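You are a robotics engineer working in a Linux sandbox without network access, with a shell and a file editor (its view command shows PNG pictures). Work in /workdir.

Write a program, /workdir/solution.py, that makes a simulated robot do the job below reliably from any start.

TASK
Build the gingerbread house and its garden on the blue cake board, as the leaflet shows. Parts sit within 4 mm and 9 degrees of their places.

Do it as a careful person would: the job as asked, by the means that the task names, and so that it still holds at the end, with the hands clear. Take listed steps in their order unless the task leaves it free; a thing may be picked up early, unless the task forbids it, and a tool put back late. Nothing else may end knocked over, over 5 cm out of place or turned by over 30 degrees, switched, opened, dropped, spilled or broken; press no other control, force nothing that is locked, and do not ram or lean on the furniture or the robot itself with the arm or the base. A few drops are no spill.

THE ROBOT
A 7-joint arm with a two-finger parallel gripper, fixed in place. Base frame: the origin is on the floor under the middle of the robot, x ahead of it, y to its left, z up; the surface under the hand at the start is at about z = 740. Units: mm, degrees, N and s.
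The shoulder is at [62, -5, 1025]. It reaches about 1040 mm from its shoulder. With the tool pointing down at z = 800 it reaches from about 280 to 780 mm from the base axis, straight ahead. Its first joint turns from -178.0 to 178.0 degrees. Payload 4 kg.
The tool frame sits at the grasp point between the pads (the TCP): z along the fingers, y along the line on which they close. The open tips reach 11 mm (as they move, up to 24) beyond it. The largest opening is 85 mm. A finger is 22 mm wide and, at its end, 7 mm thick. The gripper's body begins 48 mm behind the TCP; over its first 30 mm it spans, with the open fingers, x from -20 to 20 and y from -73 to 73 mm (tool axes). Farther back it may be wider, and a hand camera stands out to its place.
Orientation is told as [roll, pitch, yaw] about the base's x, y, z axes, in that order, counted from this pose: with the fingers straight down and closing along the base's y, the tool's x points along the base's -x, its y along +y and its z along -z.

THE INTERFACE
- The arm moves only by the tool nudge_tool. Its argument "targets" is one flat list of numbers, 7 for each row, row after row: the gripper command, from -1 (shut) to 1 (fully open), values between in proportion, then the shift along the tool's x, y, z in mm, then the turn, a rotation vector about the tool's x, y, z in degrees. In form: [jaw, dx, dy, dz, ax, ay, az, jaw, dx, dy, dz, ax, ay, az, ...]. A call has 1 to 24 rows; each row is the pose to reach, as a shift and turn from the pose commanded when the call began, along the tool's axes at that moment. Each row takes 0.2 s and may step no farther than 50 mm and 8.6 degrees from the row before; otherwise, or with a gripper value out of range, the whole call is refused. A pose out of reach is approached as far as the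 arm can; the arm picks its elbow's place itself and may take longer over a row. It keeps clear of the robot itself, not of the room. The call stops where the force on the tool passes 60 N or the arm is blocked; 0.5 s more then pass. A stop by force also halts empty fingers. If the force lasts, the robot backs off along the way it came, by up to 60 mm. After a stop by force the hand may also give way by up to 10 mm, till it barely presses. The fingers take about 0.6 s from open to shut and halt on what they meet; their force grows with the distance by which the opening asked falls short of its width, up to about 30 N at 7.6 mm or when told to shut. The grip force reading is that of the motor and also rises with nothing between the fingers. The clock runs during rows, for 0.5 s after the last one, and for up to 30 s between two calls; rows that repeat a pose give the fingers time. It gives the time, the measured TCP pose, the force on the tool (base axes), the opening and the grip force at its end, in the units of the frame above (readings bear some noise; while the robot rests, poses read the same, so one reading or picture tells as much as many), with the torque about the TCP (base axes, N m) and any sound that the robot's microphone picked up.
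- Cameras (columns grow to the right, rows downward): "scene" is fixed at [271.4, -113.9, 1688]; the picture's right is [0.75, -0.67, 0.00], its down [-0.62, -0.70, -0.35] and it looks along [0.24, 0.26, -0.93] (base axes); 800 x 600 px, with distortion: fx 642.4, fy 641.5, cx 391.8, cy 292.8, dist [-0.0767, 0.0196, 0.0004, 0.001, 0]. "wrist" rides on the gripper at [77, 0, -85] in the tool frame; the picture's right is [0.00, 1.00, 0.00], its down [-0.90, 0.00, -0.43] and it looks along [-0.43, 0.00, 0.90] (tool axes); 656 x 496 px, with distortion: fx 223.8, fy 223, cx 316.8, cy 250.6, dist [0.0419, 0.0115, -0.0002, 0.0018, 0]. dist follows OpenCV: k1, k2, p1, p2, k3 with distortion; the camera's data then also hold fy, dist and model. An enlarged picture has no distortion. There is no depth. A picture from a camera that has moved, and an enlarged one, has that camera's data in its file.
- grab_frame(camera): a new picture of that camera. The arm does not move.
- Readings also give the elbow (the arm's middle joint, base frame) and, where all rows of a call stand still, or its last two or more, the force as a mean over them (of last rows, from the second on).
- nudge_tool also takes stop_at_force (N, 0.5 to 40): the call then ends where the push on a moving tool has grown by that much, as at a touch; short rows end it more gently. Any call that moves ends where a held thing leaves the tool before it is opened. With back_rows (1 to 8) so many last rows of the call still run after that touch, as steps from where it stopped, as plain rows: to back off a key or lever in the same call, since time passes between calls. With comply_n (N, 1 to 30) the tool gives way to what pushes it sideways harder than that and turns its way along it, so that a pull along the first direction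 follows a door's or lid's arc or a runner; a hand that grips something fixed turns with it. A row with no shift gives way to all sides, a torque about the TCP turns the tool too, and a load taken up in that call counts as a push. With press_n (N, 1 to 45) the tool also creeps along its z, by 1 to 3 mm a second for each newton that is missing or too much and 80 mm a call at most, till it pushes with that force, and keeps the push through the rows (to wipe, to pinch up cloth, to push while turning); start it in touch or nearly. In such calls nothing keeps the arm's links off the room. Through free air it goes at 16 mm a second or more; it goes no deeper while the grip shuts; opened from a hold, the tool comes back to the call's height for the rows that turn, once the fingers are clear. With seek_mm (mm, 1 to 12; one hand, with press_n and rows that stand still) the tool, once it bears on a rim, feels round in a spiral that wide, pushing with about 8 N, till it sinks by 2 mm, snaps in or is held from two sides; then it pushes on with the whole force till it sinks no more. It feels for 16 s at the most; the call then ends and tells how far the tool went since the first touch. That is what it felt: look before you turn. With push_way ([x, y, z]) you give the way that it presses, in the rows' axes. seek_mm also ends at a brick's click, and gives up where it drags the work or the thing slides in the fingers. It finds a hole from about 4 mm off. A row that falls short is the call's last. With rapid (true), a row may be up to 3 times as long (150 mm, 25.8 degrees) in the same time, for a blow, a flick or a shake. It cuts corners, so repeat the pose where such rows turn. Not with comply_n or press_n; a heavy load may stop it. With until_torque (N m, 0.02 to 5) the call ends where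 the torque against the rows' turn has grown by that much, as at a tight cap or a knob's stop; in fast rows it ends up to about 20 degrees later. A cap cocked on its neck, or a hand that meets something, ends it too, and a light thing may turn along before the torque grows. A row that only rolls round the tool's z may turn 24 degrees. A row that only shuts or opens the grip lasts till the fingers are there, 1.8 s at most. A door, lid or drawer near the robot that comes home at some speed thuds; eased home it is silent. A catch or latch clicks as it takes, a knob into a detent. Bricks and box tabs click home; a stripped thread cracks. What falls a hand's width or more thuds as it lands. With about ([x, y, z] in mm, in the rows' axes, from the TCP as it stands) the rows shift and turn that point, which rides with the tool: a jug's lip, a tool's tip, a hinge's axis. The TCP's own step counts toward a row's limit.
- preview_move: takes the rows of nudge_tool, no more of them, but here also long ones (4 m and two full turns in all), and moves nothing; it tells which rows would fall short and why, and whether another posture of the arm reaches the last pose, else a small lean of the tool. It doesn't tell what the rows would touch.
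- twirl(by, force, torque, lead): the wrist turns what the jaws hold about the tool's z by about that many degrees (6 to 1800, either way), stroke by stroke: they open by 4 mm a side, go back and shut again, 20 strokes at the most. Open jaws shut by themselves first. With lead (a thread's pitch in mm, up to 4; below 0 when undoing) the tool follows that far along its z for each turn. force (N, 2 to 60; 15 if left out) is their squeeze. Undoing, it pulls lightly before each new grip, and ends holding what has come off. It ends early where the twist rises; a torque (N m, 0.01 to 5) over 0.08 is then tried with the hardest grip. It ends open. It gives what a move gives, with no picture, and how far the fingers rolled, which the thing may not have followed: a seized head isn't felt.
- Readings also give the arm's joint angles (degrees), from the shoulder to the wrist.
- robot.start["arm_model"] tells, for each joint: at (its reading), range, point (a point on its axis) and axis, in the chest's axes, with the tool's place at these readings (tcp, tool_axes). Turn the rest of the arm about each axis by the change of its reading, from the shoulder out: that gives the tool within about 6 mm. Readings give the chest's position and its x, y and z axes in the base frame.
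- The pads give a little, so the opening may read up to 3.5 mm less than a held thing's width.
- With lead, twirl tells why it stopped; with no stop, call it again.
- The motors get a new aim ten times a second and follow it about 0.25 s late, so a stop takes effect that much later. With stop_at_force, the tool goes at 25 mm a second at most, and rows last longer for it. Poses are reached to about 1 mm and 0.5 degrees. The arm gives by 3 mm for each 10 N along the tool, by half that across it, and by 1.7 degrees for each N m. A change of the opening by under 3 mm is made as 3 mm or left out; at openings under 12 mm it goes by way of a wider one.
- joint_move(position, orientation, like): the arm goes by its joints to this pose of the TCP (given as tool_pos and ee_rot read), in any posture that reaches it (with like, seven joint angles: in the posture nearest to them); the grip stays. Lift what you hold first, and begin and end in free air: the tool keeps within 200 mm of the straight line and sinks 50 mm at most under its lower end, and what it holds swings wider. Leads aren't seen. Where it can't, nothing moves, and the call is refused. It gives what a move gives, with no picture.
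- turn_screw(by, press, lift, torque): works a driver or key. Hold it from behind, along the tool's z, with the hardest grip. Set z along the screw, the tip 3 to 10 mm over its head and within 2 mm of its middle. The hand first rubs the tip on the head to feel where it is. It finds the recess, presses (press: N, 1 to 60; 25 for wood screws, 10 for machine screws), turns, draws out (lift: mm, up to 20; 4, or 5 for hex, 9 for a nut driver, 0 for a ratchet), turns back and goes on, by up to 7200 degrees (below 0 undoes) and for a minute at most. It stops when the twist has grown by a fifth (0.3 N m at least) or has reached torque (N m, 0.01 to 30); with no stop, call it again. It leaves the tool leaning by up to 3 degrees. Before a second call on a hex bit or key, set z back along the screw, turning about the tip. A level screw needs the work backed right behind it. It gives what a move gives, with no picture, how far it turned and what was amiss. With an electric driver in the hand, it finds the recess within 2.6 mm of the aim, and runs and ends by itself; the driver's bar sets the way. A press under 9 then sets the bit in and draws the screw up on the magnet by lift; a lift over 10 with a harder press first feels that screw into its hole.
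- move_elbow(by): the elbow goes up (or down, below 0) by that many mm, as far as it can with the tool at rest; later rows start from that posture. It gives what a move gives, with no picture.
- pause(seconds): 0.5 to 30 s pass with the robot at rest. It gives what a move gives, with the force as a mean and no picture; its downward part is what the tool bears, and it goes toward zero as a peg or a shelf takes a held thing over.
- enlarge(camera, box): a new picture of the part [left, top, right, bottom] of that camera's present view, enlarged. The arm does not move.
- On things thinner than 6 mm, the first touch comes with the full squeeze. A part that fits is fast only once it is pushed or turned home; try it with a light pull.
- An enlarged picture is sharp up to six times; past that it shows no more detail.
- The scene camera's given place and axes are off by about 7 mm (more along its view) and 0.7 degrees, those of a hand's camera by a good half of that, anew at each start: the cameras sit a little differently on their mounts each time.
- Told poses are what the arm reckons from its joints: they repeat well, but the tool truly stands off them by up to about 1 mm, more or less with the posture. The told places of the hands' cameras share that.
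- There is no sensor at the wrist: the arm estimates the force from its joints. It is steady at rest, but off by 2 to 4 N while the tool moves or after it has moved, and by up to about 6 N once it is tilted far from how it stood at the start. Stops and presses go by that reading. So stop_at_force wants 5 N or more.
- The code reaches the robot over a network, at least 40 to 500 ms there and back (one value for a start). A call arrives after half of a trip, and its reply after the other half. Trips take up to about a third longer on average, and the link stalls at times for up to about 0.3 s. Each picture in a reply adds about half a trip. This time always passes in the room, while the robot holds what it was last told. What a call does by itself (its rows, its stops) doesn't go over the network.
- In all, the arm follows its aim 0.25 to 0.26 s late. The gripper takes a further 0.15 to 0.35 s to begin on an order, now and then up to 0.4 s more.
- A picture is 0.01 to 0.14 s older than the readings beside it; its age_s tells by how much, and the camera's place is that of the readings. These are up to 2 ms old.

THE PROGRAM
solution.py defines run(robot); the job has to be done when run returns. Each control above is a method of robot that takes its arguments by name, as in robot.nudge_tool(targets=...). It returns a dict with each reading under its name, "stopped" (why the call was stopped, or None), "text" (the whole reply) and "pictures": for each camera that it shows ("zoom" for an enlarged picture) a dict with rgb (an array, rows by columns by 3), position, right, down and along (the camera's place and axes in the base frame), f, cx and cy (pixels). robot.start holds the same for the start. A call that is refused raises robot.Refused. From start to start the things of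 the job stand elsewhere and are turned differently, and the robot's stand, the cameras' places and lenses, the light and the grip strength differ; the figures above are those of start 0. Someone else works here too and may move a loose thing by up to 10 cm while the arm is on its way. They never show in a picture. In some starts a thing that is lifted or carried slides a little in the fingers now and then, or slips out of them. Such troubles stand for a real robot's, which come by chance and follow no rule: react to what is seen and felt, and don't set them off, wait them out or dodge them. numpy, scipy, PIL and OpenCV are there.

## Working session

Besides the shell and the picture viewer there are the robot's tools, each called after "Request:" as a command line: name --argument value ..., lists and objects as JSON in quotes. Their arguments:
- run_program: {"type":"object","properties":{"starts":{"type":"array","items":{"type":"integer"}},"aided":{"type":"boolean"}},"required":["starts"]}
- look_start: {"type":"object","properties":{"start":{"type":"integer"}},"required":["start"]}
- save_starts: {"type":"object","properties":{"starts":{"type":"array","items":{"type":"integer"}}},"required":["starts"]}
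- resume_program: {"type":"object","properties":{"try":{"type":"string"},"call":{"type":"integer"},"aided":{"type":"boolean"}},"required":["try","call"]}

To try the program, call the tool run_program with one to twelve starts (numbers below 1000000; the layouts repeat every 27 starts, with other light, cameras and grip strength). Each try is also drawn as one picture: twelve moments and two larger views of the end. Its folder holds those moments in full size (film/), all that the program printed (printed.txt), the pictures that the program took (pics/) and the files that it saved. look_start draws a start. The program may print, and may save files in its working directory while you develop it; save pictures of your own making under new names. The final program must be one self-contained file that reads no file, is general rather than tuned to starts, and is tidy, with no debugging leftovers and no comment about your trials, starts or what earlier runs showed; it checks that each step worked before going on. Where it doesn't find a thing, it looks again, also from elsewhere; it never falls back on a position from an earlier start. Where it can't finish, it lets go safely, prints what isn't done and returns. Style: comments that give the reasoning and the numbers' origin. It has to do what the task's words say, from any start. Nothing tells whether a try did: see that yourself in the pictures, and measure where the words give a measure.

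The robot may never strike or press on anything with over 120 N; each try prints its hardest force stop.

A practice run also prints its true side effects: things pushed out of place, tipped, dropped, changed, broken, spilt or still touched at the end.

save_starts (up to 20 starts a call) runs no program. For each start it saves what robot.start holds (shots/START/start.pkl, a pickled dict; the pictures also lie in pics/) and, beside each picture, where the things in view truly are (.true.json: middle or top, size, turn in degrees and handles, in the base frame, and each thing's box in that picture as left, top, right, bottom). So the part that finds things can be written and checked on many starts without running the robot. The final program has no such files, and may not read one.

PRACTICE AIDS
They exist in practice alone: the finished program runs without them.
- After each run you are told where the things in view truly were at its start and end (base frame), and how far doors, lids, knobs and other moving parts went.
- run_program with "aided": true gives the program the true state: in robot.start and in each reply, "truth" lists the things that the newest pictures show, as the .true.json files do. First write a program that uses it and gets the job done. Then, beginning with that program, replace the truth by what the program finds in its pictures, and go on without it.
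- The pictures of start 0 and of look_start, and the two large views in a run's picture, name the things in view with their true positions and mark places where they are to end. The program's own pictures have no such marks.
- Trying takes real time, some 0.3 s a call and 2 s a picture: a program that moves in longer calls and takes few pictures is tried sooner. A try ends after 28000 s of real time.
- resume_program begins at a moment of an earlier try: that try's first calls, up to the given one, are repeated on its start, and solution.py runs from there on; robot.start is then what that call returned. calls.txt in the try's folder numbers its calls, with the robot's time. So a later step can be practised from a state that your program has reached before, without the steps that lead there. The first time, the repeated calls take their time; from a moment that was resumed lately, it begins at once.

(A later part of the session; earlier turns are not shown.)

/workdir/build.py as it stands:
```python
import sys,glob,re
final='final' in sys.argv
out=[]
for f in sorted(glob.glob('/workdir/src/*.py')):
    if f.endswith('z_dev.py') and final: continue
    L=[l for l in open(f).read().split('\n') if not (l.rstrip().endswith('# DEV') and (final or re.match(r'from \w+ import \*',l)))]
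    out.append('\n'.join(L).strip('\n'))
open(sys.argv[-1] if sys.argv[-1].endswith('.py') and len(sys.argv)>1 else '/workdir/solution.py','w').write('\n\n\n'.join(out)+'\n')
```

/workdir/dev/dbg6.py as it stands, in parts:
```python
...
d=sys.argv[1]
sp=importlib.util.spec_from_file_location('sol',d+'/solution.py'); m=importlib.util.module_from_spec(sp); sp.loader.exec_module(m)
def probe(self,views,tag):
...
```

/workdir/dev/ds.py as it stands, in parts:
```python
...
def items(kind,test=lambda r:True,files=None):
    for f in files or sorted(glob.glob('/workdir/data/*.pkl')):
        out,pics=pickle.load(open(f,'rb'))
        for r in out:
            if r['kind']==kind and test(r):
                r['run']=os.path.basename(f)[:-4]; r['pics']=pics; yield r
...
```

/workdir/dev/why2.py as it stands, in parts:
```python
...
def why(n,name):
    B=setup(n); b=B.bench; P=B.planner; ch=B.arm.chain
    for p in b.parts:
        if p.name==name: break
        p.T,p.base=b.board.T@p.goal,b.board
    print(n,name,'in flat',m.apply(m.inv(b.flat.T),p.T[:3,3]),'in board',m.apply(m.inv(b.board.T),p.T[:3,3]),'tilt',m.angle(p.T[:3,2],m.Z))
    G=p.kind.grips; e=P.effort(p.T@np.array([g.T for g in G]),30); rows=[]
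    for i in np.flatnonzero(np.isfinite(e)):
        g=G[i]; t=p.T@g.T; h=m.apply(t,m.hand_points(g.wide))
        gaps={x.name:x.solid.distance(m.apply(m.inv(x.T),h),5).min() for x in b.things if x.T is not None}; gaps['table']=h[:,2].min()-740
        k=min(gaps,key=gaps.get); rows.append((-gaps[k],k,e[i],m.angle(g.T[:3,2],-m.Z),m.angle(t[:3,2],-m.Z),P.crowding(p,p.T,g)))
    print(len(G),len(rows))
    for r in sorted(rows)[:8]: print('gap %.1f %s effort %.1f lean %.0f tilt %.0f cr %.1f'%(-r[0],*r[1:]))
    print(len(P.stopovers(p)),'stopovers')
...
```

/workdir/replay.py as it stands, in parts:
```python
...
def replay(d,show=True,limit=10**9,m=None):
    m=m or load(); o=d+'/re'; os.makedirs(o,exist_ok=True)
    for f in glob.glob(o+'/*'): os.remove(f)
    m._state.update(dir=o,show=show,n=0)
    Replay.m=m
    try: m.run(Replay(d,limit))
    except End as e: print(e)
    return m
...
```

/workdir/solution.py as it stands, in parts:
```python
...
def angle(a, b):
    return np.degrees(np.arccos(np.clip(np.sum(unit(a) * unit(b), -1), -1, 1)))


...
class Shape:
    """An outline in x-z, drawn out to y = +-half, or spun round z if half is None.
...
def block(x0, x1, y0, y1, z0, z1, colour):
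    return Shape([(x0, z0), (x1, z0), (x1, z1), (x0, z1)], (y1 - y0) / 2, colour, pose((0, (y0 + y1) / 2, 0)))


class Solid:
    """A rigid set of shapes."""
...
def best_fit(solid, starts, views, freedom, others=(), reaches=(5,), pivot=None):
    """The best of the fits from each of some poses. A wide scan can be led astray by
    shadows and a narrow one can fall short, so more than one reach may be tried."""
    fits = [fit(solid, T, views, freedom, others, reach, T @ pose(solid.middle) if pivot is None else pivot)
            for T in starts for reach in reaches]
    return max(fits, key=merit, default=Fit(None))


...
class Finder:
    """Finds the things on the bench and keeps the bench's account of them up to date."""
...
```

Request:
run_program --starts '[1025,1003,1008]' --aided true

```text
start 1025: the program ran to its end; ended at 655 s after 240 calls; force stops 0; side effects: roof broken; picture: runs/067_start1025/film.png
truly, at the start (base frame, mm): blue cake board middle [541.0, 258.0, 754.0], turned -84.0 degrees; gingerbread window gable middle [603.0, 488.0, 803.0], turned -90.0 degrees; gingerbread door gable middle [648.0, 488.0, 803.0], turned -90.0 degrees; gingerbread side piece middle [378.0, 488.0, 781.0], turned -90.0 degrees; gingerbread side piece middle [423.0, 488.0, 781.0], turned -90.0 degrees; gingerbread roof piece middle [478.0, 32.0, 762.0], turned 0.0 degrees; gingerbread roof piece middle [570.0, 32.0, 762.0], turned 0.0 degrees; gingerbread chimney middle [648.0, 32.0, 768.0], turned -90.0 degrees; forked tree half middle [513.0, 488.0, 783.0], turned -90.0 degrees; pointed tree half middle [558.0, 488.0, 793.0], turned -90.0 degrees; gingerbread figure middle [468.0, 488.0, 783.0], turned -90.0 degrees; red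 lollipop middle [647.0, -16.0, 784.0], turned -90.0 degrees; yellow lollipop middle [650.0, 77.0, 784.0], turned -90.0 degrees; gingerbread fence middle [373.0, 32.0, 766.0], turned -90.0 degrees; gingerbread fence middle [415.0, 32.0, 766.0], turned -90.0 degrees; flat holder middle [513.0, 32.0, 752.0], turned -90.0 degrees
truly, at the end (base frame, mm): blue cake board middle [541.0, 258.0, 754.0], turned -84.0 degrees; gingerbread window gable middle [632.0, 268.0, 807.0], turned -84.0 degrees; gingerbread door gable middle [554.0, 259.0, 807.0], turned -84.0 degrees; gingerbread side piece middle [589.0, 307.0, 785.0], turned -174.0 degrees; gingerbread side piece middle [598.0, 220.0, 785.0], turned -174.0 degrees; gingerbread roof piece middle [-10859.0, -7856.0, -60004.0], turned -30.0 degrees; gingerbread roof piece middle [570.0, 31.0, 762.0], turned 0.0 degrees; gingerbread chimney middle [648.0, 31.0, 768.0], turned -90.0 degrees; forked tree half middle [513.0, 488.0, 783.0], turned -90.0 degrees; pointed tree half middle [558.0, 488.0, 793.0], turned -90.0 degrees; gingerbread figure middle [468.0, 488.0, 783.0], turned -90.0 degrees; red lollipop middle [647.0, -16.0, 784.0], turned -90.0 degrees; yellow lollipop middle [650.0, 76.0, 784.0], turned -90.0 degrees; gingerbread fence middle [373.0, 31.0, 766.0], turned -90.0 degrees; gingerbread fence middle [415.0, 31.0, 766.0], turned -90.0 degrees
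left roof: test drop
left roof: it isn't to be seen
left roof: it isn't to be seen
left roof: it isn't to be seen
left roof: it isn't to be seen
left roof: it isn't to be seen
left roof: it isn't to be seen
left roof: it isn't to be seen
Stopped: too many setbacks. Not in place: left roof, right roof.

start 1003: the program ran to its end; ended at 1098 s after 419 calls; force stops 0; side effects: roof broken; picture: runs/067_start1003/film.png
truly, at the start (base frame, mm): blue cake board middle [587.0, 319.0, 754.0], turned -90.0 degrees; gingerbread window gable middle [611.0, 548.0, 803.0], turned -87.0 degrees; gingerbread door gable middle [656.0, 550.0, 803.0], turned -87.0 degrees; gingerbread side piece middle [386.0, 538.0, 781.0], turned -87.0 degrees; gingerbread side piece middle [431.0, 540.0, 781.0], turned -87.0 degrees; gingerbread roof piece middle [478.0, 96.0, 762.0], turned -2.0 degrees; gingerbread roof piece middle [570.0, 92.0, 762.0], turned -2.0 degrees; gingerbread chimney middle [647.0, 89.0, 768.0], turned -92.0 degrees; forked tree half middle [521.0, 544.0, 783.0], turned -87.0 degrees; pointed tree half middle [566.0, 546.0, 793.0], turned -87.0 degrees; gingerbread figure middle [476.0, 542.0, 783.0], turned -87.0 degrees; red lollipop middle [627.0, 49.0, 757.0], turned 9.0 degrees; yellow lollipop middle [665.0, 153.0, 753.0], turned 72.0 degrees; gingerbread fence middle [373.0, 100.0, 766.0], turned -92.0 degrees; gingerbread fence middle [415.0, 98.0, 766.0], turned -92.0 degrees; dolly peg middle [400.0, 651.0, 747.0], turned -85.0 degrees
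truly, at the end (base frame, mm): blue cake board middle [587.0, 319.0, 754.0], turned -90.0 degrees; gingerbread window gable middle [679.0, 319.0, 807.0], turned -90.0 degrees; gingerbread door gable middle [601.0, 319.0, 807.0], turned -90.0 degrees; gingerbread side piece middle [640.0, 275.0, 785.0], turned 180.0 degrees; gingerbread roof piece middle [639.0, 356.0, 847.0], turned -90.0 degrees; gingerbread roof piece middle [-13857.0, -7806.0, -60004.0], turned -21.0 degrees; gingerbread chimney middle [647.0, 89.0, 768.0], turned -92.0 degrees; forked tree half middle [521.0, 544.0, 783.0], turned -87.0 degrees; pointed tree half middle [566.0, 546.0, 793.0], turned -87.0 degrees; gingerbread figure middle [476.0, 542.0, 783.0], turned -87.0 degrees; red lollipop middle [627.0, 49.0, 757.0], turned 9.0 degrees; yellow lollipop middle [666.0, 152.0, 753.0], turned 71.0 degrees; gingerbread fence middle [373.0, 100.0, 766.0], turned -92.0 degrees; gingerbread fence middle [415.0, 98.0, 766.0], turned -92.0 degrees
left roof: test drop
left roof: the fingers didn't close on it
left roof: the fingers didn't close on it
left roof: the fingers didn't close on it
left roof: the fingers didn't close on it
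left roof: the fingers didn't close on it
right roof: test drop
right roof: it isn't to be seen
right roof: it isn't to be seen
right roof: it isn't to be seen
right roof: it isn't to be seen
right roof: it isn't to be seen
right roof: it isn't to be seen
right roof: it isn't to be seen
Stopped: too many setbacks. Not in place: right roof.

start 1008: the program ran to its end; ended at 496 s after 182 calls; force stops 0; side effects: none; picture: runs/067_start1008/film.png
truly, at the start (base frame, mm): blue cake board middle [319.0, 552.0, 754.0], turned -43.0 degrees; gingerbread window gable middle [171.0, 718.0, 803.0], turned -49.0 degrees; gingerbread door gable middle [205.0, 748.0, 803.0], turned -49.0 degrees; gingerbread side piece middle [2.0, 570.0, 781.0], turned -49.0 degrees; gingerbread side piece middle [36.0, 600.0, 781.0], turned -49.0 degrees; gingerbread roof piece middle [421.0, 325.0, 762.0], turned 45.0 degrees; gingerbread roof piece middle [486.0, 390.0, 762.0], turned 45.0 degrees; gingerbread chimney middle [542.0, 446.0, 768.0], turned -45.0 degrees; forked tree half middle [104.0, 659.0, 783.0], turned -49.0 degrees; pointed tree half middle [137.0, 689.0, 793.0], turned -49.0 degrees; gingerbread figure middle [70.0, 629.0, 783.0], turned -49.0 degrees; red lollipop middle [574.0, 411.0, 784.0], turned -45.0 degrees; yellow lollipop middle [486.0, 483.0, 753.0], turned 5.0 degrees; gingerbread fence middle [347.0, 251.0, 766.0], turned -45.0 degrees; gingerbread fence middle [377.0, 281.0, 766.0], turned -45.0 degrees; dolly peg middle [-36.0, 672.0, 747.0], turned -40.0 degrees
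truly, at the end (base frame, mm): blue cake board middle [319.0, 552.0, 754.0], turned -43.0 degrees; gingerbread window gable middle [382.0, 618.0, 807.0], turned -43.0 degrees; gingerbread door gable middle [329.0, 563.0, 807.0], turned -43.0 degrees; gingerbread side piece middle [388.0, 561.0, 785.0], turned -133.0 degrees; gingerbread roof piece middle [328.0, 616.0, 847.0], turned 137.0 degrees; gingerbread roof piece middle [390.0, 472.0, 767.0], turned 33.0 degrees; gingerbread chimney middle [542.0, 446.0, 768.0], turned -45.0 degrees; forked tree half middle [104.0, 659.0, 783.0], turned -49.0 degrees; pointed tree half middle [137.0, 689.0, 793.0], turned -49.0 degrees; gingerbread figure middle [70.0, 629.0, 783.0], turned -49.0 degrees; red lollipop middle [574.0, 411.0, 784.0], turned -45.0 degrees; yellow lollipop middle [485.0, 483.0, 753.0], turned 5.0 degrees; gingerbread fence middle [347.0, 251.0, 766.0], turned -45.0 degrees; gingerbread fence middle [377.0, 281.0, 766.0], turned -45.0 degrees; flat holder middle [446.0, 350.0, 752.0], turned -45.0 degrees; slotted holder middle [104.0, 659.0, 749.0], turned -49.0 degrees
left roof: test drop
right roof: test drop
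right roof: there is no clear way there
right roof: there is no clear way there
right roof: there is no clear way there
right roof: there is no clear way there
right roof: there is no clear way there
right roof: there is no clear way there
right roof: there is no clear way there
right roof: there is no clear way there
right roof: there is no clear way there
right roof: there is no clear way there
right roof: there is no clear way there
right roof: there is no clear way there
right roof: there is no clear way there
right roof: there is no clear way there
right roof: there is no clear way there
Stopped: too many setbacks. Not in place: right roof.
```

```bash
cd /workdir && for s in 1025 1003 1008; do echo == $s; awk '/TESTDROP/{f=1} f' runs/067_start$s/log.txt | grep -v -E "confirm|   arm| board q|candidate|holder q" | cut -c1-170 | head -$([ $s = 1003 ] && echo 110 || echo 45) | awk '!/pinch/ || $NF>1.2'; done
```

```text
== 1025
[350/47] TESTDROP left roof [514.3 132.8 827.2] 53.00
[355/47] SETBACK left roof test drop
[355/47] MOVED gingerbread roof piece [-10859.0, -7856.0, -60004.0] -30.00 108 pic 40
[355/47] hold q0.02/0.00 s0.01 n132 [-0.26 -0.53  1.12  0.06 -2.42  0.03] true-est [ 98.1 -81.3  52.4] tilt 0/110 yaw 0.0/-30
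[401/59] SETBACK left roof it isn't to be seen
[436/71] SETBACK left roof it isn't to be seen
[476/82] SETBACK left roof it isn't to be seen
[514/94] SETBACK left roof it isn't to be seen
[551/105] SETBACK left roof it isn't to be seen
[590/117] SETBACK left roof it isn't to be seen
[628/128] SETBACK left roof it isn't to be seen
== 1003
[257/46] TESTDROP left roof [469.6 151.9 825.5] 63.10
[262/46] SETBACK left roof test drop
[262/46] MOVED gingerbread roof piece [459.0, 162.0, 763.0] -118.00 151 pic 33
[262/46] hold q0.08/0.00 s0.04 n128 [-0.26  0.07  0.08 -0.   -0.12 -0.22] true-est [ -4.7 -85.9  11.6] tilt 151/108 yaw -118.0/-114
[280/53] search left roof q0.99/0.98 s0.89 n678 at [456.8 168.4 774.8] ypr [ 61.   24.6 161.2] true-est [0.8 0.7 0.9] tilt 151/149 yaw -118.0/61
[294/55] study left roof q1.00/1.00 s0.88 n317 at [457.6 168.1 774.5] ypr [ 61.5  23.6 162.1] true-est [0.3 0.1 0.4] tilt 151/151 yaw -118.0/61
[294/69] plan left roof 20.35 slotted holder w 7.00 tilts 60.83 30.00
[324/76] take true-est [ 0.3 -0.5  0.4] tilt 151/151 yaw -118.0/62
[341/76] SETBACK left roof the fingers didn't close on it
[370/81] study left roof q1.00/1.00 s0.84 n310 at [457.4 168.2 774.6] ypr [ 61.1  23.4 162. ] true-est [-0.1 -0.5  0.5] tilt 151/151 yaw -119.0/61
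[370/97] plan left roof 21.24 slotted holder w 7.00 tilts 60.95 30.00
[407/115] take true-est [-0.8 -0.6  0.1] tilt 151/151 yaw -119.0/62
[424/115] SETBACK left roof the fingers didn't close on it
[449/120] study left roof q0.97/0.71 s0.86 n307 at [457.3 168.1 774.2] ypr [ 61.3  23.4 162. ] true-est [-0.2 -0.4  0.1] tilt 151/151 yaw -118.0/61
[449/136] plan left roof 21.49 slotted holder w 7.00 tilts 60.97 30.00
[487/153] take true-est [-0.4 -1.4  0.4] tilt 151/151 yaw -118.0/61
[499/153] pinch 7.00 1.05 6.00 1.40
[503/153] SETBACK left roof the fingers didn't close on it
[534/159] study left roof q0.89/0.62 s0.85 n298 at [457.  167.6 774.1] ypr [ 61.1  22.6 162. ] true-est [ 0.2 -0.2 -0.2] tilt 151/151 yaw -119.0/61
[534/175] plan left roof 22.42 slotted holder w 7.00 tilts 61.61 30.00
[571/200] take true-est [-0.3 -1.2  0.5] tilt 151/151 yaw -119.0/61
[588/200] SETBACK left roof the fingers didn't close on it
[618/205] study left roof q0.90/0.68 s0.86 n291 at [456.9 167.7 774.1] ypr [ 61.1  22.6 162.1] true-est [ 0.1 -0.1 -0.1] tilt 151/151 yaw -119.0/61
[618/220] plan left roof 22.89 slotted holder w 7.00 tilts 61.64 30.00
[657/248] take true-est [-0.9 -0.6 -0.1] tilt 151/151 yaw -119.0/61
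[667/248] pinch 7.00 0.95 6.00 1.50
[674/248] SETBACK left roof the fingers didn't close on it
[699/254] study left roof q0.94/0.66 s0.83 n291 at [457.5 167.5 774.1] ypr [ 61.2  23.2 162. ] true-est [ 0.6  0.1 -0.1] tilt 151/151 yaw -119.0/61
[699/269] plan left roof 21.74 slotted holder w 7.00 tilts 62.95 15.00
[739/287] take true-est [ 0.1 -0.4 -0.3] tilt 151/151 yaw -119.0/61
[747/287] pinch 7.00 0.85 6.00 2.70
[757/288] hold q0.88/0.77 s0.51 n97 [-1.52  0.09 -0.11 -0.27 -0.3  -0.11] true-est [-0.2  0.4 -0.3] tilt 91/90 yaw 139.0/-119
[760/288] hold q0.77/0.53 s0.48 n92 [-1.59  0.07 -0.16 -0.25 -0.31 -0.17] true-est [ 0.1  0.3 -0.8] tilt 91/90 yaw 139.0/-115
[760/288] off by 0.51 0.17
[762/288] seated 0.68 0.24
[766/288] MOVED gingerbread roof piece [422.0, 538.0, 785.0] -177.00 90 pic 72
[771/289] study left roof q0.96/0.95 s0.75 n301 at [434.8 538.7 784.6] ypr [141.2  89.7 -41.3] true-est [-0.4  0.1  0.2] tilt 90/90 yaw -177.0/141
[771/289] left 1.56 0.32 TRUE [264.  -67.4 -85.2] tilt 0
[777/290] study left roof q0.93/0.92 s0.79 n276 at [434.5 538.3 783. ] ypr [171.   89.7 -11.5] true-est [-1.9 -0.2 -0.1] tilt 90/90 yaw -177.0/171
[777/290] plan left roof 4.98 board w 17.70 tilts 44.71 7.00
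[785/291] take true-est [-3.  -0.9  0.9] tilt 90/90 yaw -177.0/-179
[790/291] pinch 17.70 0.90 18.10 2.80
[796/291] hold q0.65/0.44 s0.42 n127 [-0.32  0.13  0.53  0.55  0.37  0.23] true-est [-2.9 -0.7  0.9] tilt 38/38 yaw -90.0/89
[800/292] hold q0.62/0.32 s0.37 n120 [-0.24  0.22  0.47  0.65  0.45  0.26] true-est [-3.4 -0.8  0.9] tilt 38/38 yaw -90.0/90
[800/293] off by 0.66 0.18
[803/293] seated 0.50 0.18
[806/293] MOVED gingerbread roof piece [639.0, 356.0, 847.0] -90.00 38 pic 79
[809/295] study left roof q0.62/0.43 s0.45 n328 at [638.4 348.3 837. ] ypr [89.8 38.4  1.1] true-est [-0.2 -0.3 -0.1] tilt 38/38 yaw -90.0/90
[809/295] left 0.46 1.03 TRUE [-0.5 -0.3 -0.2] tilt 38
[816/296] take true-est [ 1.2 -0.6 -0.1] tilt 0/1 yaw -2.0/-2
[831/296] pinch 69.20 0.50 69.20 2.20
[840/296] TESTDROP right roof [549.1 114.6 827.6] 52.80
[845/296] SETBACK right roof test drop
[845/296] MOVED gingerbread roof piece [-13857.0, -7806.0, -60004.0] -21.00 107 pic 82
[845/297] hold q0.04/0.00 s0.01 n159 [ 0.33  0.23  0.97  0.17 -0.1  -0.04] true-est [  -2.4 -101.1 -280.5] tilt 38/108 yaw -90.0/-21
[883/308] SETBACK right roof it isn't to be seen
[916/318] SETBACK right roof it isn't to be seen
[949/329] SETBACK right roof it isn't to be seen
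[981/339] SETBACK right roof it isn't to be seen
[1013/350] SETBACK right roof it isn't to be seen
[1044/360] SETBACK right roof it isn't to be seen
[1075/370] SETBACK right roof it isn't to be seen
== 1008
[325/50] TESTDROP left roof [415.3 360.  825.5] 62.90
[331/50] SETBACK left roof test drop
[331/50] MOVED gingerbread roof piece [355.0, 442.0, 775.0] 37.00 0 pic 40
[331/50] hold q0.05/0.00 s0.02 n115 [ 0.59 -0.15  0.27  0.21 -0.35 -0.61] true-est [ 76.7 -87.7  12.3] tilt 0/108 yaw 45.0/34
[378/63] search left roof q0.91/0.78 s0.67 n604 at [355.4 442.  762.6] ypr [37.2 -0.5 -0.7] true-est [-0.2  0.2 -0.3] tilt 0/1 yaw 37.0/37
[390/65] study left roof q0.99/0.97 s0.86 n470 at [355.2 442.3 761.9] ypr [37.3  0.1 -0.5] true-est [-0.3 -0.2  0.5] tilt 0/0 yaw 37.0/37
[390/67] plan left roof 2.16 board w 17.70 tilts 15.39 32.77
[399/67] take true-est [-0.2  0.1  0.7] tilt 0/1 yaw 37.0/37
[405/67] pinch 17.70 0.90 17.60 1.90
[408/67] pinch 17.70 1.10 17.60 1.90
[411/67] pinch 17.70 1.30 17.60 2.00
[415/67] pinch 17.70 1.50 17.60 3.00
[423/68] hold q0.96/0.91 s0.70 n104 [-0.34 -0.04  0.51 -0.   -0.59  0.03] true-est [ 1.2 -1.   2.1] tilt 38/38 yaw 137.0/137
[427/68] hold q0.96/0.94 s0.70 n115 [-0.31 -0.13  0.44  0.18 -0.33  0.06] true-est [ 0.1 -0.8  1.5] tilt 38/38 yaw 137.0/137
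[427/69] off by 0.35 0.23
[431/69] seated 0.53 0.23
[435/69] MOVED gingerbread roof piece [328.0, 615.0, 847.0] 137.00 38 pic 52
[439/71] study left roof q0.84/0.58 s0.63 n318 at [334.  609.  836.4] ypr [137.6  38.5  -0. ] true-est [-0.  -0.4  0.9] tilt 38/39 yaw 137.0/138
[439/71] left 1.09 0.68 TRUE [ 0.6  0.3 -0.2] tilt 38
[448/72] take true-est [0.6 0.5 0.3] tilt 0/0 yaw 45.0/45
[457/72] pinch 17.70 1.10 17.60 2.20
[460/72] pinch 17.70 1.30 17.60 2.70
[478/72] TESTDROP right roof [357.3 450.7 807.6] 62.90
[483/72] SETBACK right roof test drop
[483/72] MOVED gingerbread roof piece [390.0, 472.0, 767.0] 33.00 148 pic 55
[483/72] hold q0.07/0.00 s0.03 n135 [ 0.12 -0.19  0.44  0.24  1.41 -0.21] true-est [ 79.3  -4.3 -47.5] tilt 148/106 yaw 33.0/27
[490/73] SETBACK right roof there is no clear way there
[490/73] SETBACK right roof there is no clear way there
[490/73] SETBACK right roof there is no clear way there
[490/73] SETBACK right roof there is no clear way there
[490/74] SETBACK right roof there is no clear way there
[490/74] SETBACK right roof there is no clear way there
[490/74] SETBACK right roof there is no clear way there
[490/74] SETBACK right roof there is no clear way there
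[490/75] SETBACK right roof there is no clear way there
[490/75] SETBACK right roof there is no clear way there
[490/75] SETBACK right roof there is no clear way there
[490/75] SETBACK right roof there is no clear way there
[490/76] SETBACK right roof there is no clear way there
[490/76] SETBACK right roof there is no clear way there
[490/76] SETBACK right roof there is no clear way there
```

```bash
cd /workdir && grep -h "pinch 7.00" runs/067_start1003/log.txt runs/065_start1018/log.txt | awk '{print $4,$5,$6}' | tr '\n' ';'; echo; echo normal; cat runs/06[13]_*/log.txt runs/067_start10{25,08}/log.txt | grep "pinch 7.00" | awk '{print $4,$5,$6}' | tr '\n' ';'; echo; grep -B3 -A8 "pinch 7.00 0.75" runs/067_start1003/log.txt | sed -n 50,75p | cut -c1-170; grep -h "pinch" runs/067_start1025/log.txt | tail -3; grep -h -A7 '"gingerbread roof' shots/0/pics/000_scene.true.json | head -c 700
```

```text
0.75 7.10 0.20;0.85 7.10 1.80;0.75 7.10 3.40;0.75 6.90 4.30;0.75 6.90 4.50;0.75 6.90 0.10;0.85 6.00 0.30;0.95 6.00 0.80;1.05 6.40 0.10;1.15 6.40 0.10;0.75 7.10 0.10;0.85 6.40 0.20;0.95 6.90 0.00;1.05 6.00 0.90;1.15 6.00 0.10;0.75 6.00 0.00;0.85 6.40 0.00;0.95 6.90 0.20;1.05 6.00 1.40;1.15 6.00 0.50;0.75 6.00 0.10;0.85 6.40 0.00;0.95 6.90 0.10;1.05 6.00 1.00;1.15 6.00 0.10;0.75 6.40 1.10;0.85 6.90 0.50;0.95 6.00 1.50;1.05 6.00 0.10;1.15 6.00 0.00;0.75 6.90 0.30;0.85 6.00 2.70;0.75 6.00 0.90;0.85 6.00 0.10;0.95 6.00 0.00;0.75 6.00 0.00;0.85 6.50 0.10;0.95 6.00 2.30;
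normal
0.75 7.20 2.50;0.75 7.20 3.60;0.75 6.70 3.00;0.75 7.20 3.70;0.75 7.20 2.80;0.75 7.20 2.90;0.75 6.70 0.80;0.85 6.70 2.50;0.75 6.70 2.80;0.75 6.70 3.20;0.75 6.90 3.30;0.75 7.30 3.00;0.75 7.30 3.70;0.75 6.90 3.00;0.75 7.10 0.00;0.85 7.10 1.30;0.95 7.10 1.90;0.75 7.10 3.10;0.75 7.10 3.10;0.75 7.10 3.40;0.75 7.20 0.80;0.85 7.20 2.70;0.75 6.80 4.00;0.75 6.80 4.70;0.75 6.80 4.80;0.75 7.20 2.50;0.75 6.70 3.90;0.75 7.20 3.90;0.75 6.70 3.60;0.75 6.70 2.20;0.75 7.20 3.20;0.75 7.20 3.10;0.75 6.70 3.50;0.75 7.20 2.90;0.75 7.20 4.10;0.75 7.20 2.80;0.75 7.20 3.00;0.75 6.70 3.10;0.75 6.70 3.30;
[215/42]    arm [639.0, 275.2, 904.7] [0.2, 0.0, 179.7] o6.9 g4.3 F[1.5, 1.2, 0.8] q[30, 53, 14, 50, -11, 78, -20]   [ 0.07  0.1  -0.29 -0.01 -0.09 -0.14]
[215/42] hold q0.98/0.75 s0.56 n41 [ 0.41  0.04  0.36  0.17 -0.09 -0.06] true-est [ 0.2  0.5 -0.3] tilt 0/0 yaw 180.0/-0
--
[324/76] take true-est [ 0.3 -0.5  0.4] tilt 151/151 yaw -118.0/62
[327/76]    arm [448.5, 132.2, 789.7] [60.8, -2.8, 5.9] o18.3 g0.1 F[-0.4, 0.7, 2.7] q[-6, 59, 18, 109, -69, 80, -94]   [ 0.47  0.36 -0.31  0.02 -0.34 -0.15]
[329/76]    arm [448.6, 132.2, 789.8] [60.7, -2.8, 5.9] o6.9 g0.1 F[-0.4, 0.7, 2.7] q[-6, 59, 18, 109, -69, 80, -94]   [ 0.27  0.37 -0.31  0.12 -0.32 -0.14]
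[329/76] pinch 7.00 0.75 6.90 0.10
[330/76]    arm [448.6, 132.2, 789.8] [60.7, -2.8, 5.9] o18.1 g0.0 F[-0.3, 0.8, 2.8] q[-6, 59, 18, 109, -69, 80, -94]   [ 0.22  0.29 -0.24  0.11 -0.29 -0.13]
[331/76]    arm [448.6, 132.2, 789.8] [60.7, -2.8, 5.9] o6.0 g0.3 F[-0.3, 0.8, 2.8] q[-6, 59, 18, 109, -69, 80, -94]   [ 0.17  0.24 -0.2   0.11 -0.27 -0.12]
[331/76] pinch 7.00 0.85 6.00 0.30
[333/76]    arm [448.7, 132.2, 789.9] [60.5, -2.3, 5.9] o18.1 g0.0 F[-1.4, 1.3, 0.2] q[-6, 59, 18, 109, -69, 80, -95]   [ 0.03  0.27 -0.21  0.3  -0.01  0.32]
[334/76]    arm [448.7, 132.2, 789.9] [60.5, -2.3, 5.9] o6.0 g0.8 F[-1.5, 1.1, 0.5] q[-6, 59, 18, 109, -69, 80, -95]   [ 0.03  0.21 -0.17  0.28 -0.01  0.3 ]
[334/76] pinch 7.00 0.95 6.00 0.80
[335/76]    arm [448.7, 132.2, 789.9] [60.5, -2.3, 5.9] o18.1 g0.1 F[-1.5, 1.0, 0.4] q[-6, 59, 18, 109, -69, 80, -95]   [ 0.02  0.17 -0.14  0.26 -0.01  0.28]
[337/76]    arm [448.7, 132.2, 789.9] [60.5, -2.3, 5.9] o6.4 g0.1 F[-1.5, 1.0, 0.4] q[-6, 59, 18, 109, -69, 80, -95]   [ 0.02  0.14 -0.11  0.24 -0.01  0.26]
--
[407/115] take true-est [-0.8 -0.6  0.1] tilt 151/151 yaw -119.0/62
[410/115]    arm [448.5, 133.6, 788.6] [-61.0, 2.8, -173.8] o18.3 g0.0 F[0.1, -0.3, 0.7] q[-30, 60, -16, 108, -51, 56, 72]   [ 0.25 -0.46  0.42 -0.01 -0.19 -0.21]
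[412/115]    arm [448.6, 133.4, 788.6] [-61.0, 2.8, -173.8] o7.1 g0.1 F[0.1, -0.3, 0.7] q[-30, 60, -16, 108, -51, 56, 72]   [ 0.28 -0.27  0.15 -0.01 -0.18 -0.19]
[412/115] pinch 7.00 0.75 7.10 0.10
[413/115]    arm [448.6, 133.4, 788.6] [-61.0, 2.8, -173.8] o18.1 g0.0 F[0.1, -0.3, 0.8] q[-30, 60, -16, 108, -51, 56, 72]   [ 0.22 -0.21  0.12 -0.01 -0.16 -0.18]
[414/115]    arm [448.6, 133.4, 788.7] [-61.0, 2.8, -173.8] o6.4 g0.2 F[0.2, -0.5, 0.4] q[-30, 60, -16, 108, -51, 56, 72]   [ 0.18 -0.26  0.05 -0.01 -0.15 -0.17]
[414/115] pinch 7.00 0.85 6.40 0.20
[416/115]    arm [448.6, 133.4, 788.7] [-61.0, 2.8, -173.8] o18.3 g0.1 F[0.2, -0.6, 0.1] q[-30, 60, -16, 108, -51, 56, 72]   [ 0.15 -0.21  0.04 -0.01 -0.14 -0.15]
[417/115]    arm [448.6, 133.4, 788.7] [-61.0, 2.8, -173.8] o6.9 g0.0 F[0.2, -0.5, 0.2] q[-30, 60, -16, 108, -51, 56, 72]   [ 0.12 -0.17  0.03 -0.01 -0.13 -0.14]
[417/115] pinch 7.00 0.95 6.90 0.00
[332/47] pinch 69.20 0.25 69.10 1.30
[335/47] pinch 69.20 0.50 69.10 1.00
[338/47] pinch 69.20 0.75 69.10 1.90
{"time_s": 0.0, "things": [{"name": "blue cake board", "centre": [528.0, 159.0, 754.0], "size": [260.0, 235.0, 28.0], "yaw": -86.0, "tilt": 0, "foot_top_z": [740.0, 768.0], "box": [287, 191, 505, 394]}, {"name": "gingerbread window gable", "centre": [572.0, 387.0, 803.0], "size": [133.0, 7.0, 106.0], "yaw": -90.0, "tilt": 0, "foot_top_z": [750.0, 856.0], "box": [311, 161, 329, 183]}, {"name": "gingerbread door gable", "centre": [617.0, 387.0, 803.0], "size": [133.0, 7.0, 106.0], "yaw": -90.0, "tilt": 0, "foot_top_z": [750.0, 856.0], "box": [327, 124, 369, 183]}, {"name": "gingerbread side piece", "centre": [347.0, 389.0, 781.0], "size": [69.0, 7.0, 62.0], "yaw": -90.0, "tilt": 0, "foot_top_z
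```

```bash
cd /workdir && for f in $(ls -t runs/0[456]*/log.txt | head -60); do grep -A1 "study chimney" $f | grep " left .*TRUE" | tail -1; done | cut -c1-100 | head -14; cat > dev/dbg7.py <<'E'
import sys; sys.path.insert(0,'/workdir')
from replay import *
d=sys.argv[1]
sp=importlib.util.spec_from_file_location('sol',d+'/solution.py'); m=importlib.util.module_from_spec(sp); sp.loader.exec_module(m)
def roof(t): return m.Solid([m.block(-34.6, 34.6, -54, 54, 0, t, "ginger"), m.Shape([(0, t), (8.9, t), (8.7, 19), (7.4, 22.5), (4.5, 25.3), (0, 25.3)], None, "red")])
R={t:roof(t) for t in (5.5,6,6.5,7,7.5)}
me=m.Finder.measure
def measure(self,part,views,others):
    f=me(self,part,views,others)
    if part.solid is m.ROOF:
        print(part.name,'tilt %.0f'%m.angle(f.T[:3,2],m.Z),['%s: %.2f/%.3f'%(t,g.quality,g.support) for t,S in R.items() for g in [m.best_fit(S,[f.T],views,(3,3,3,6,6,6),others,[2])]],flush=True)
    return f
m.Finder.measure=measure
replay(d,show=False,m=m,limit=int(sys.argv[2]))
E
(timeout 560 python dev/dbg7.py runs/065_start1018 200 > /tmp/a.txt 2>&1 & timeout 560 python dev/dbg7.py runs/063_start1002 260 > /tmp/b.txt 2>&1; wait); cut -c1-200 /tmp/a.txt /tmp/b.txt
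```

```text
[366/49] left 1.38 0.72 TRUE [0.5 0.2 0.2] tilt 0
[387/69] left 2.16 0.58 TRUE [0.5 0.6 1.2] tilt 1
[444/74] left 1.76 0.93 TRUE [-0.1  1.2  1.2] tilt 1
[388/73] left 0.84 0.43 TRUE [ 0.7 -0.3  1.2] tilt 0
[340/55] left 1.36 0.52 TRUE [ 0.5 -1.5  1.2] tilt 0
[305/51] left 1.38 0.72 TRUE [ 0.9 -0.9  0.2] tilt 0
[295/55] left 1.20 0.44 TRUE [-0.6 -0.7  1.2] tilt 1
[392/69] left 1.10 0.82 TRUE [0.4 1.1 0.2] tilt 0
[325/61] left 2.14 1.44 TRUE [0.7 1.1 1.2] tilt 2
[361/55] left 2.38 2.31 TRUE [-2.3  0.1  1.2] tilt 3
[345/51] left 1.31 0.82 TRUE [-0.2  1.2  1.2] tilt 0
[282/49] left 1.23 0.76 TRUE [-0.3 -1.   1.2] tilt 1
[293/47] left 0.93 0.53 TRUE [-0.5 -0.5  0.2] tilt 0
[319/56] left 2.05 2.30 TRUE [ 2.1 -0.4  1.2] tilt 3
right roof tilt 164 ['5.5: 1.00/0.834', '6: 1.00/0.826', '6.5: 1.00/0.821', '7: 1.00/0.813', '7.5: 1.00/0.808']
right roof tilt 90 ['5.5: 0.82/0.657', '6: 0.81/0.672', '6.5: 0.81/0.662', '7: 0.79/0.627', '7.5: 0.76/0.600']
right roof tilt 90 ['5.5: 0.70/0.507', '6: 0.75/0.580', '6.5: 0.74/0.566', '7: 0.71/0.494', '7.5: 0.63/0.436']
right roof: the fingers didn't close on it
right roof tilt 90 ['5.5: 0.93/0.708', '6: 0.93/0.730', '6.5: 0.91/0.689', '7: 0.89/0.659', '7.5: 0.88/0.584']
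right roof tilt 90 ['5.5: 0.94/0.635', '6: 0.97/0.694', '6.5: 0.98/0.652', '7: 0.94/0.543', '7.5: 0.78/0.420']
right roof tilt 90 ['5.5: 0.94/0.786', '6: 0.96/0.821', '6.5: 0.97/0.828', '7: 0.96/0.817', '7.5: 0.95/0.781']
right roof: it doesn't sit in the fingers as it did
right roof tilt 90 ['5.5: 0.73/0.567', '6: 0.75/0.557', '6.5: 0.71/0.498', '7: 0.70/0.461', '7.5: 0.69/0.411']
right roof tilt 90 ['5.5: 0.87/0.710', '6: 0.87/0.711', '6.5: 0.85/0.688', '7: 0.82/0.643', '7.5: 0.80/0.610']
right roof tilt 90 ['5.5: 0.98/0.787', '6: 0.99/0.800', '6.5: 0.99/0.788', '7: 0.95/0.728', '7.5: 0.86/0.608']
right roof: it doesn't sit in the fingers as it did
right roof tilt 90 ['5.5: 0.74/0.554', '6: 0.76/0.543', '6.5: 0.69/0.494', '7: 0.69/0.464', '7.5: 0.68/0.429']
right roof tilt 90 ['5.5: 0.81/0.607', '6: 0.87/0.683', '6.5: 0.87/0.638', '7: 0.83/0.611', '7.5: 0.83/0.595']
right roof tilt 38 ['5.5: 0.81/0.585', '6: 0.83/0.592', '6.5: 0.79/0.619', '7: 0.78/0.583', '7.5: 0.75/0.568']
All parts are in their places.
left roof: test drop
left roof tilt 5 ['5.5: 0.99/0.778', '6: 0.99/0.778', '6.5: 0.99/0.766', '7: 0.99/0.753', '7.5: 0.99/0.735']
left roof tilt 38 ['5.5: 0.87/0.653', '6: 0.88/0.729', '6.5: 0.87/0.696', '7: 0.86/0.692', '7.5: 0.86/0.681']
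right roof: test drop
right roof tilt 3 ['5.5: 0.96/0.817', '6: 0.97/0.792', '6.5: 0.97/0.781', '7: 0.97/0.784', '7.5: 0.94/0.749']
right roof: test drop
right roof tilt 0 ['5.5: 0.97/0.788', '6: 0.97/0.767', '6.5: 0.97/0.784', '7: 0.97/0.771', '7.5: 0.93/0.763']
right roof tilt 38 ['5.5: 0.93/0.744', '6: 0.92/0.713', '6.5: 0.87/0.680', '7: 0.86/0.669', '7.5: 0.85/0.651']
All parts are in their places.
```

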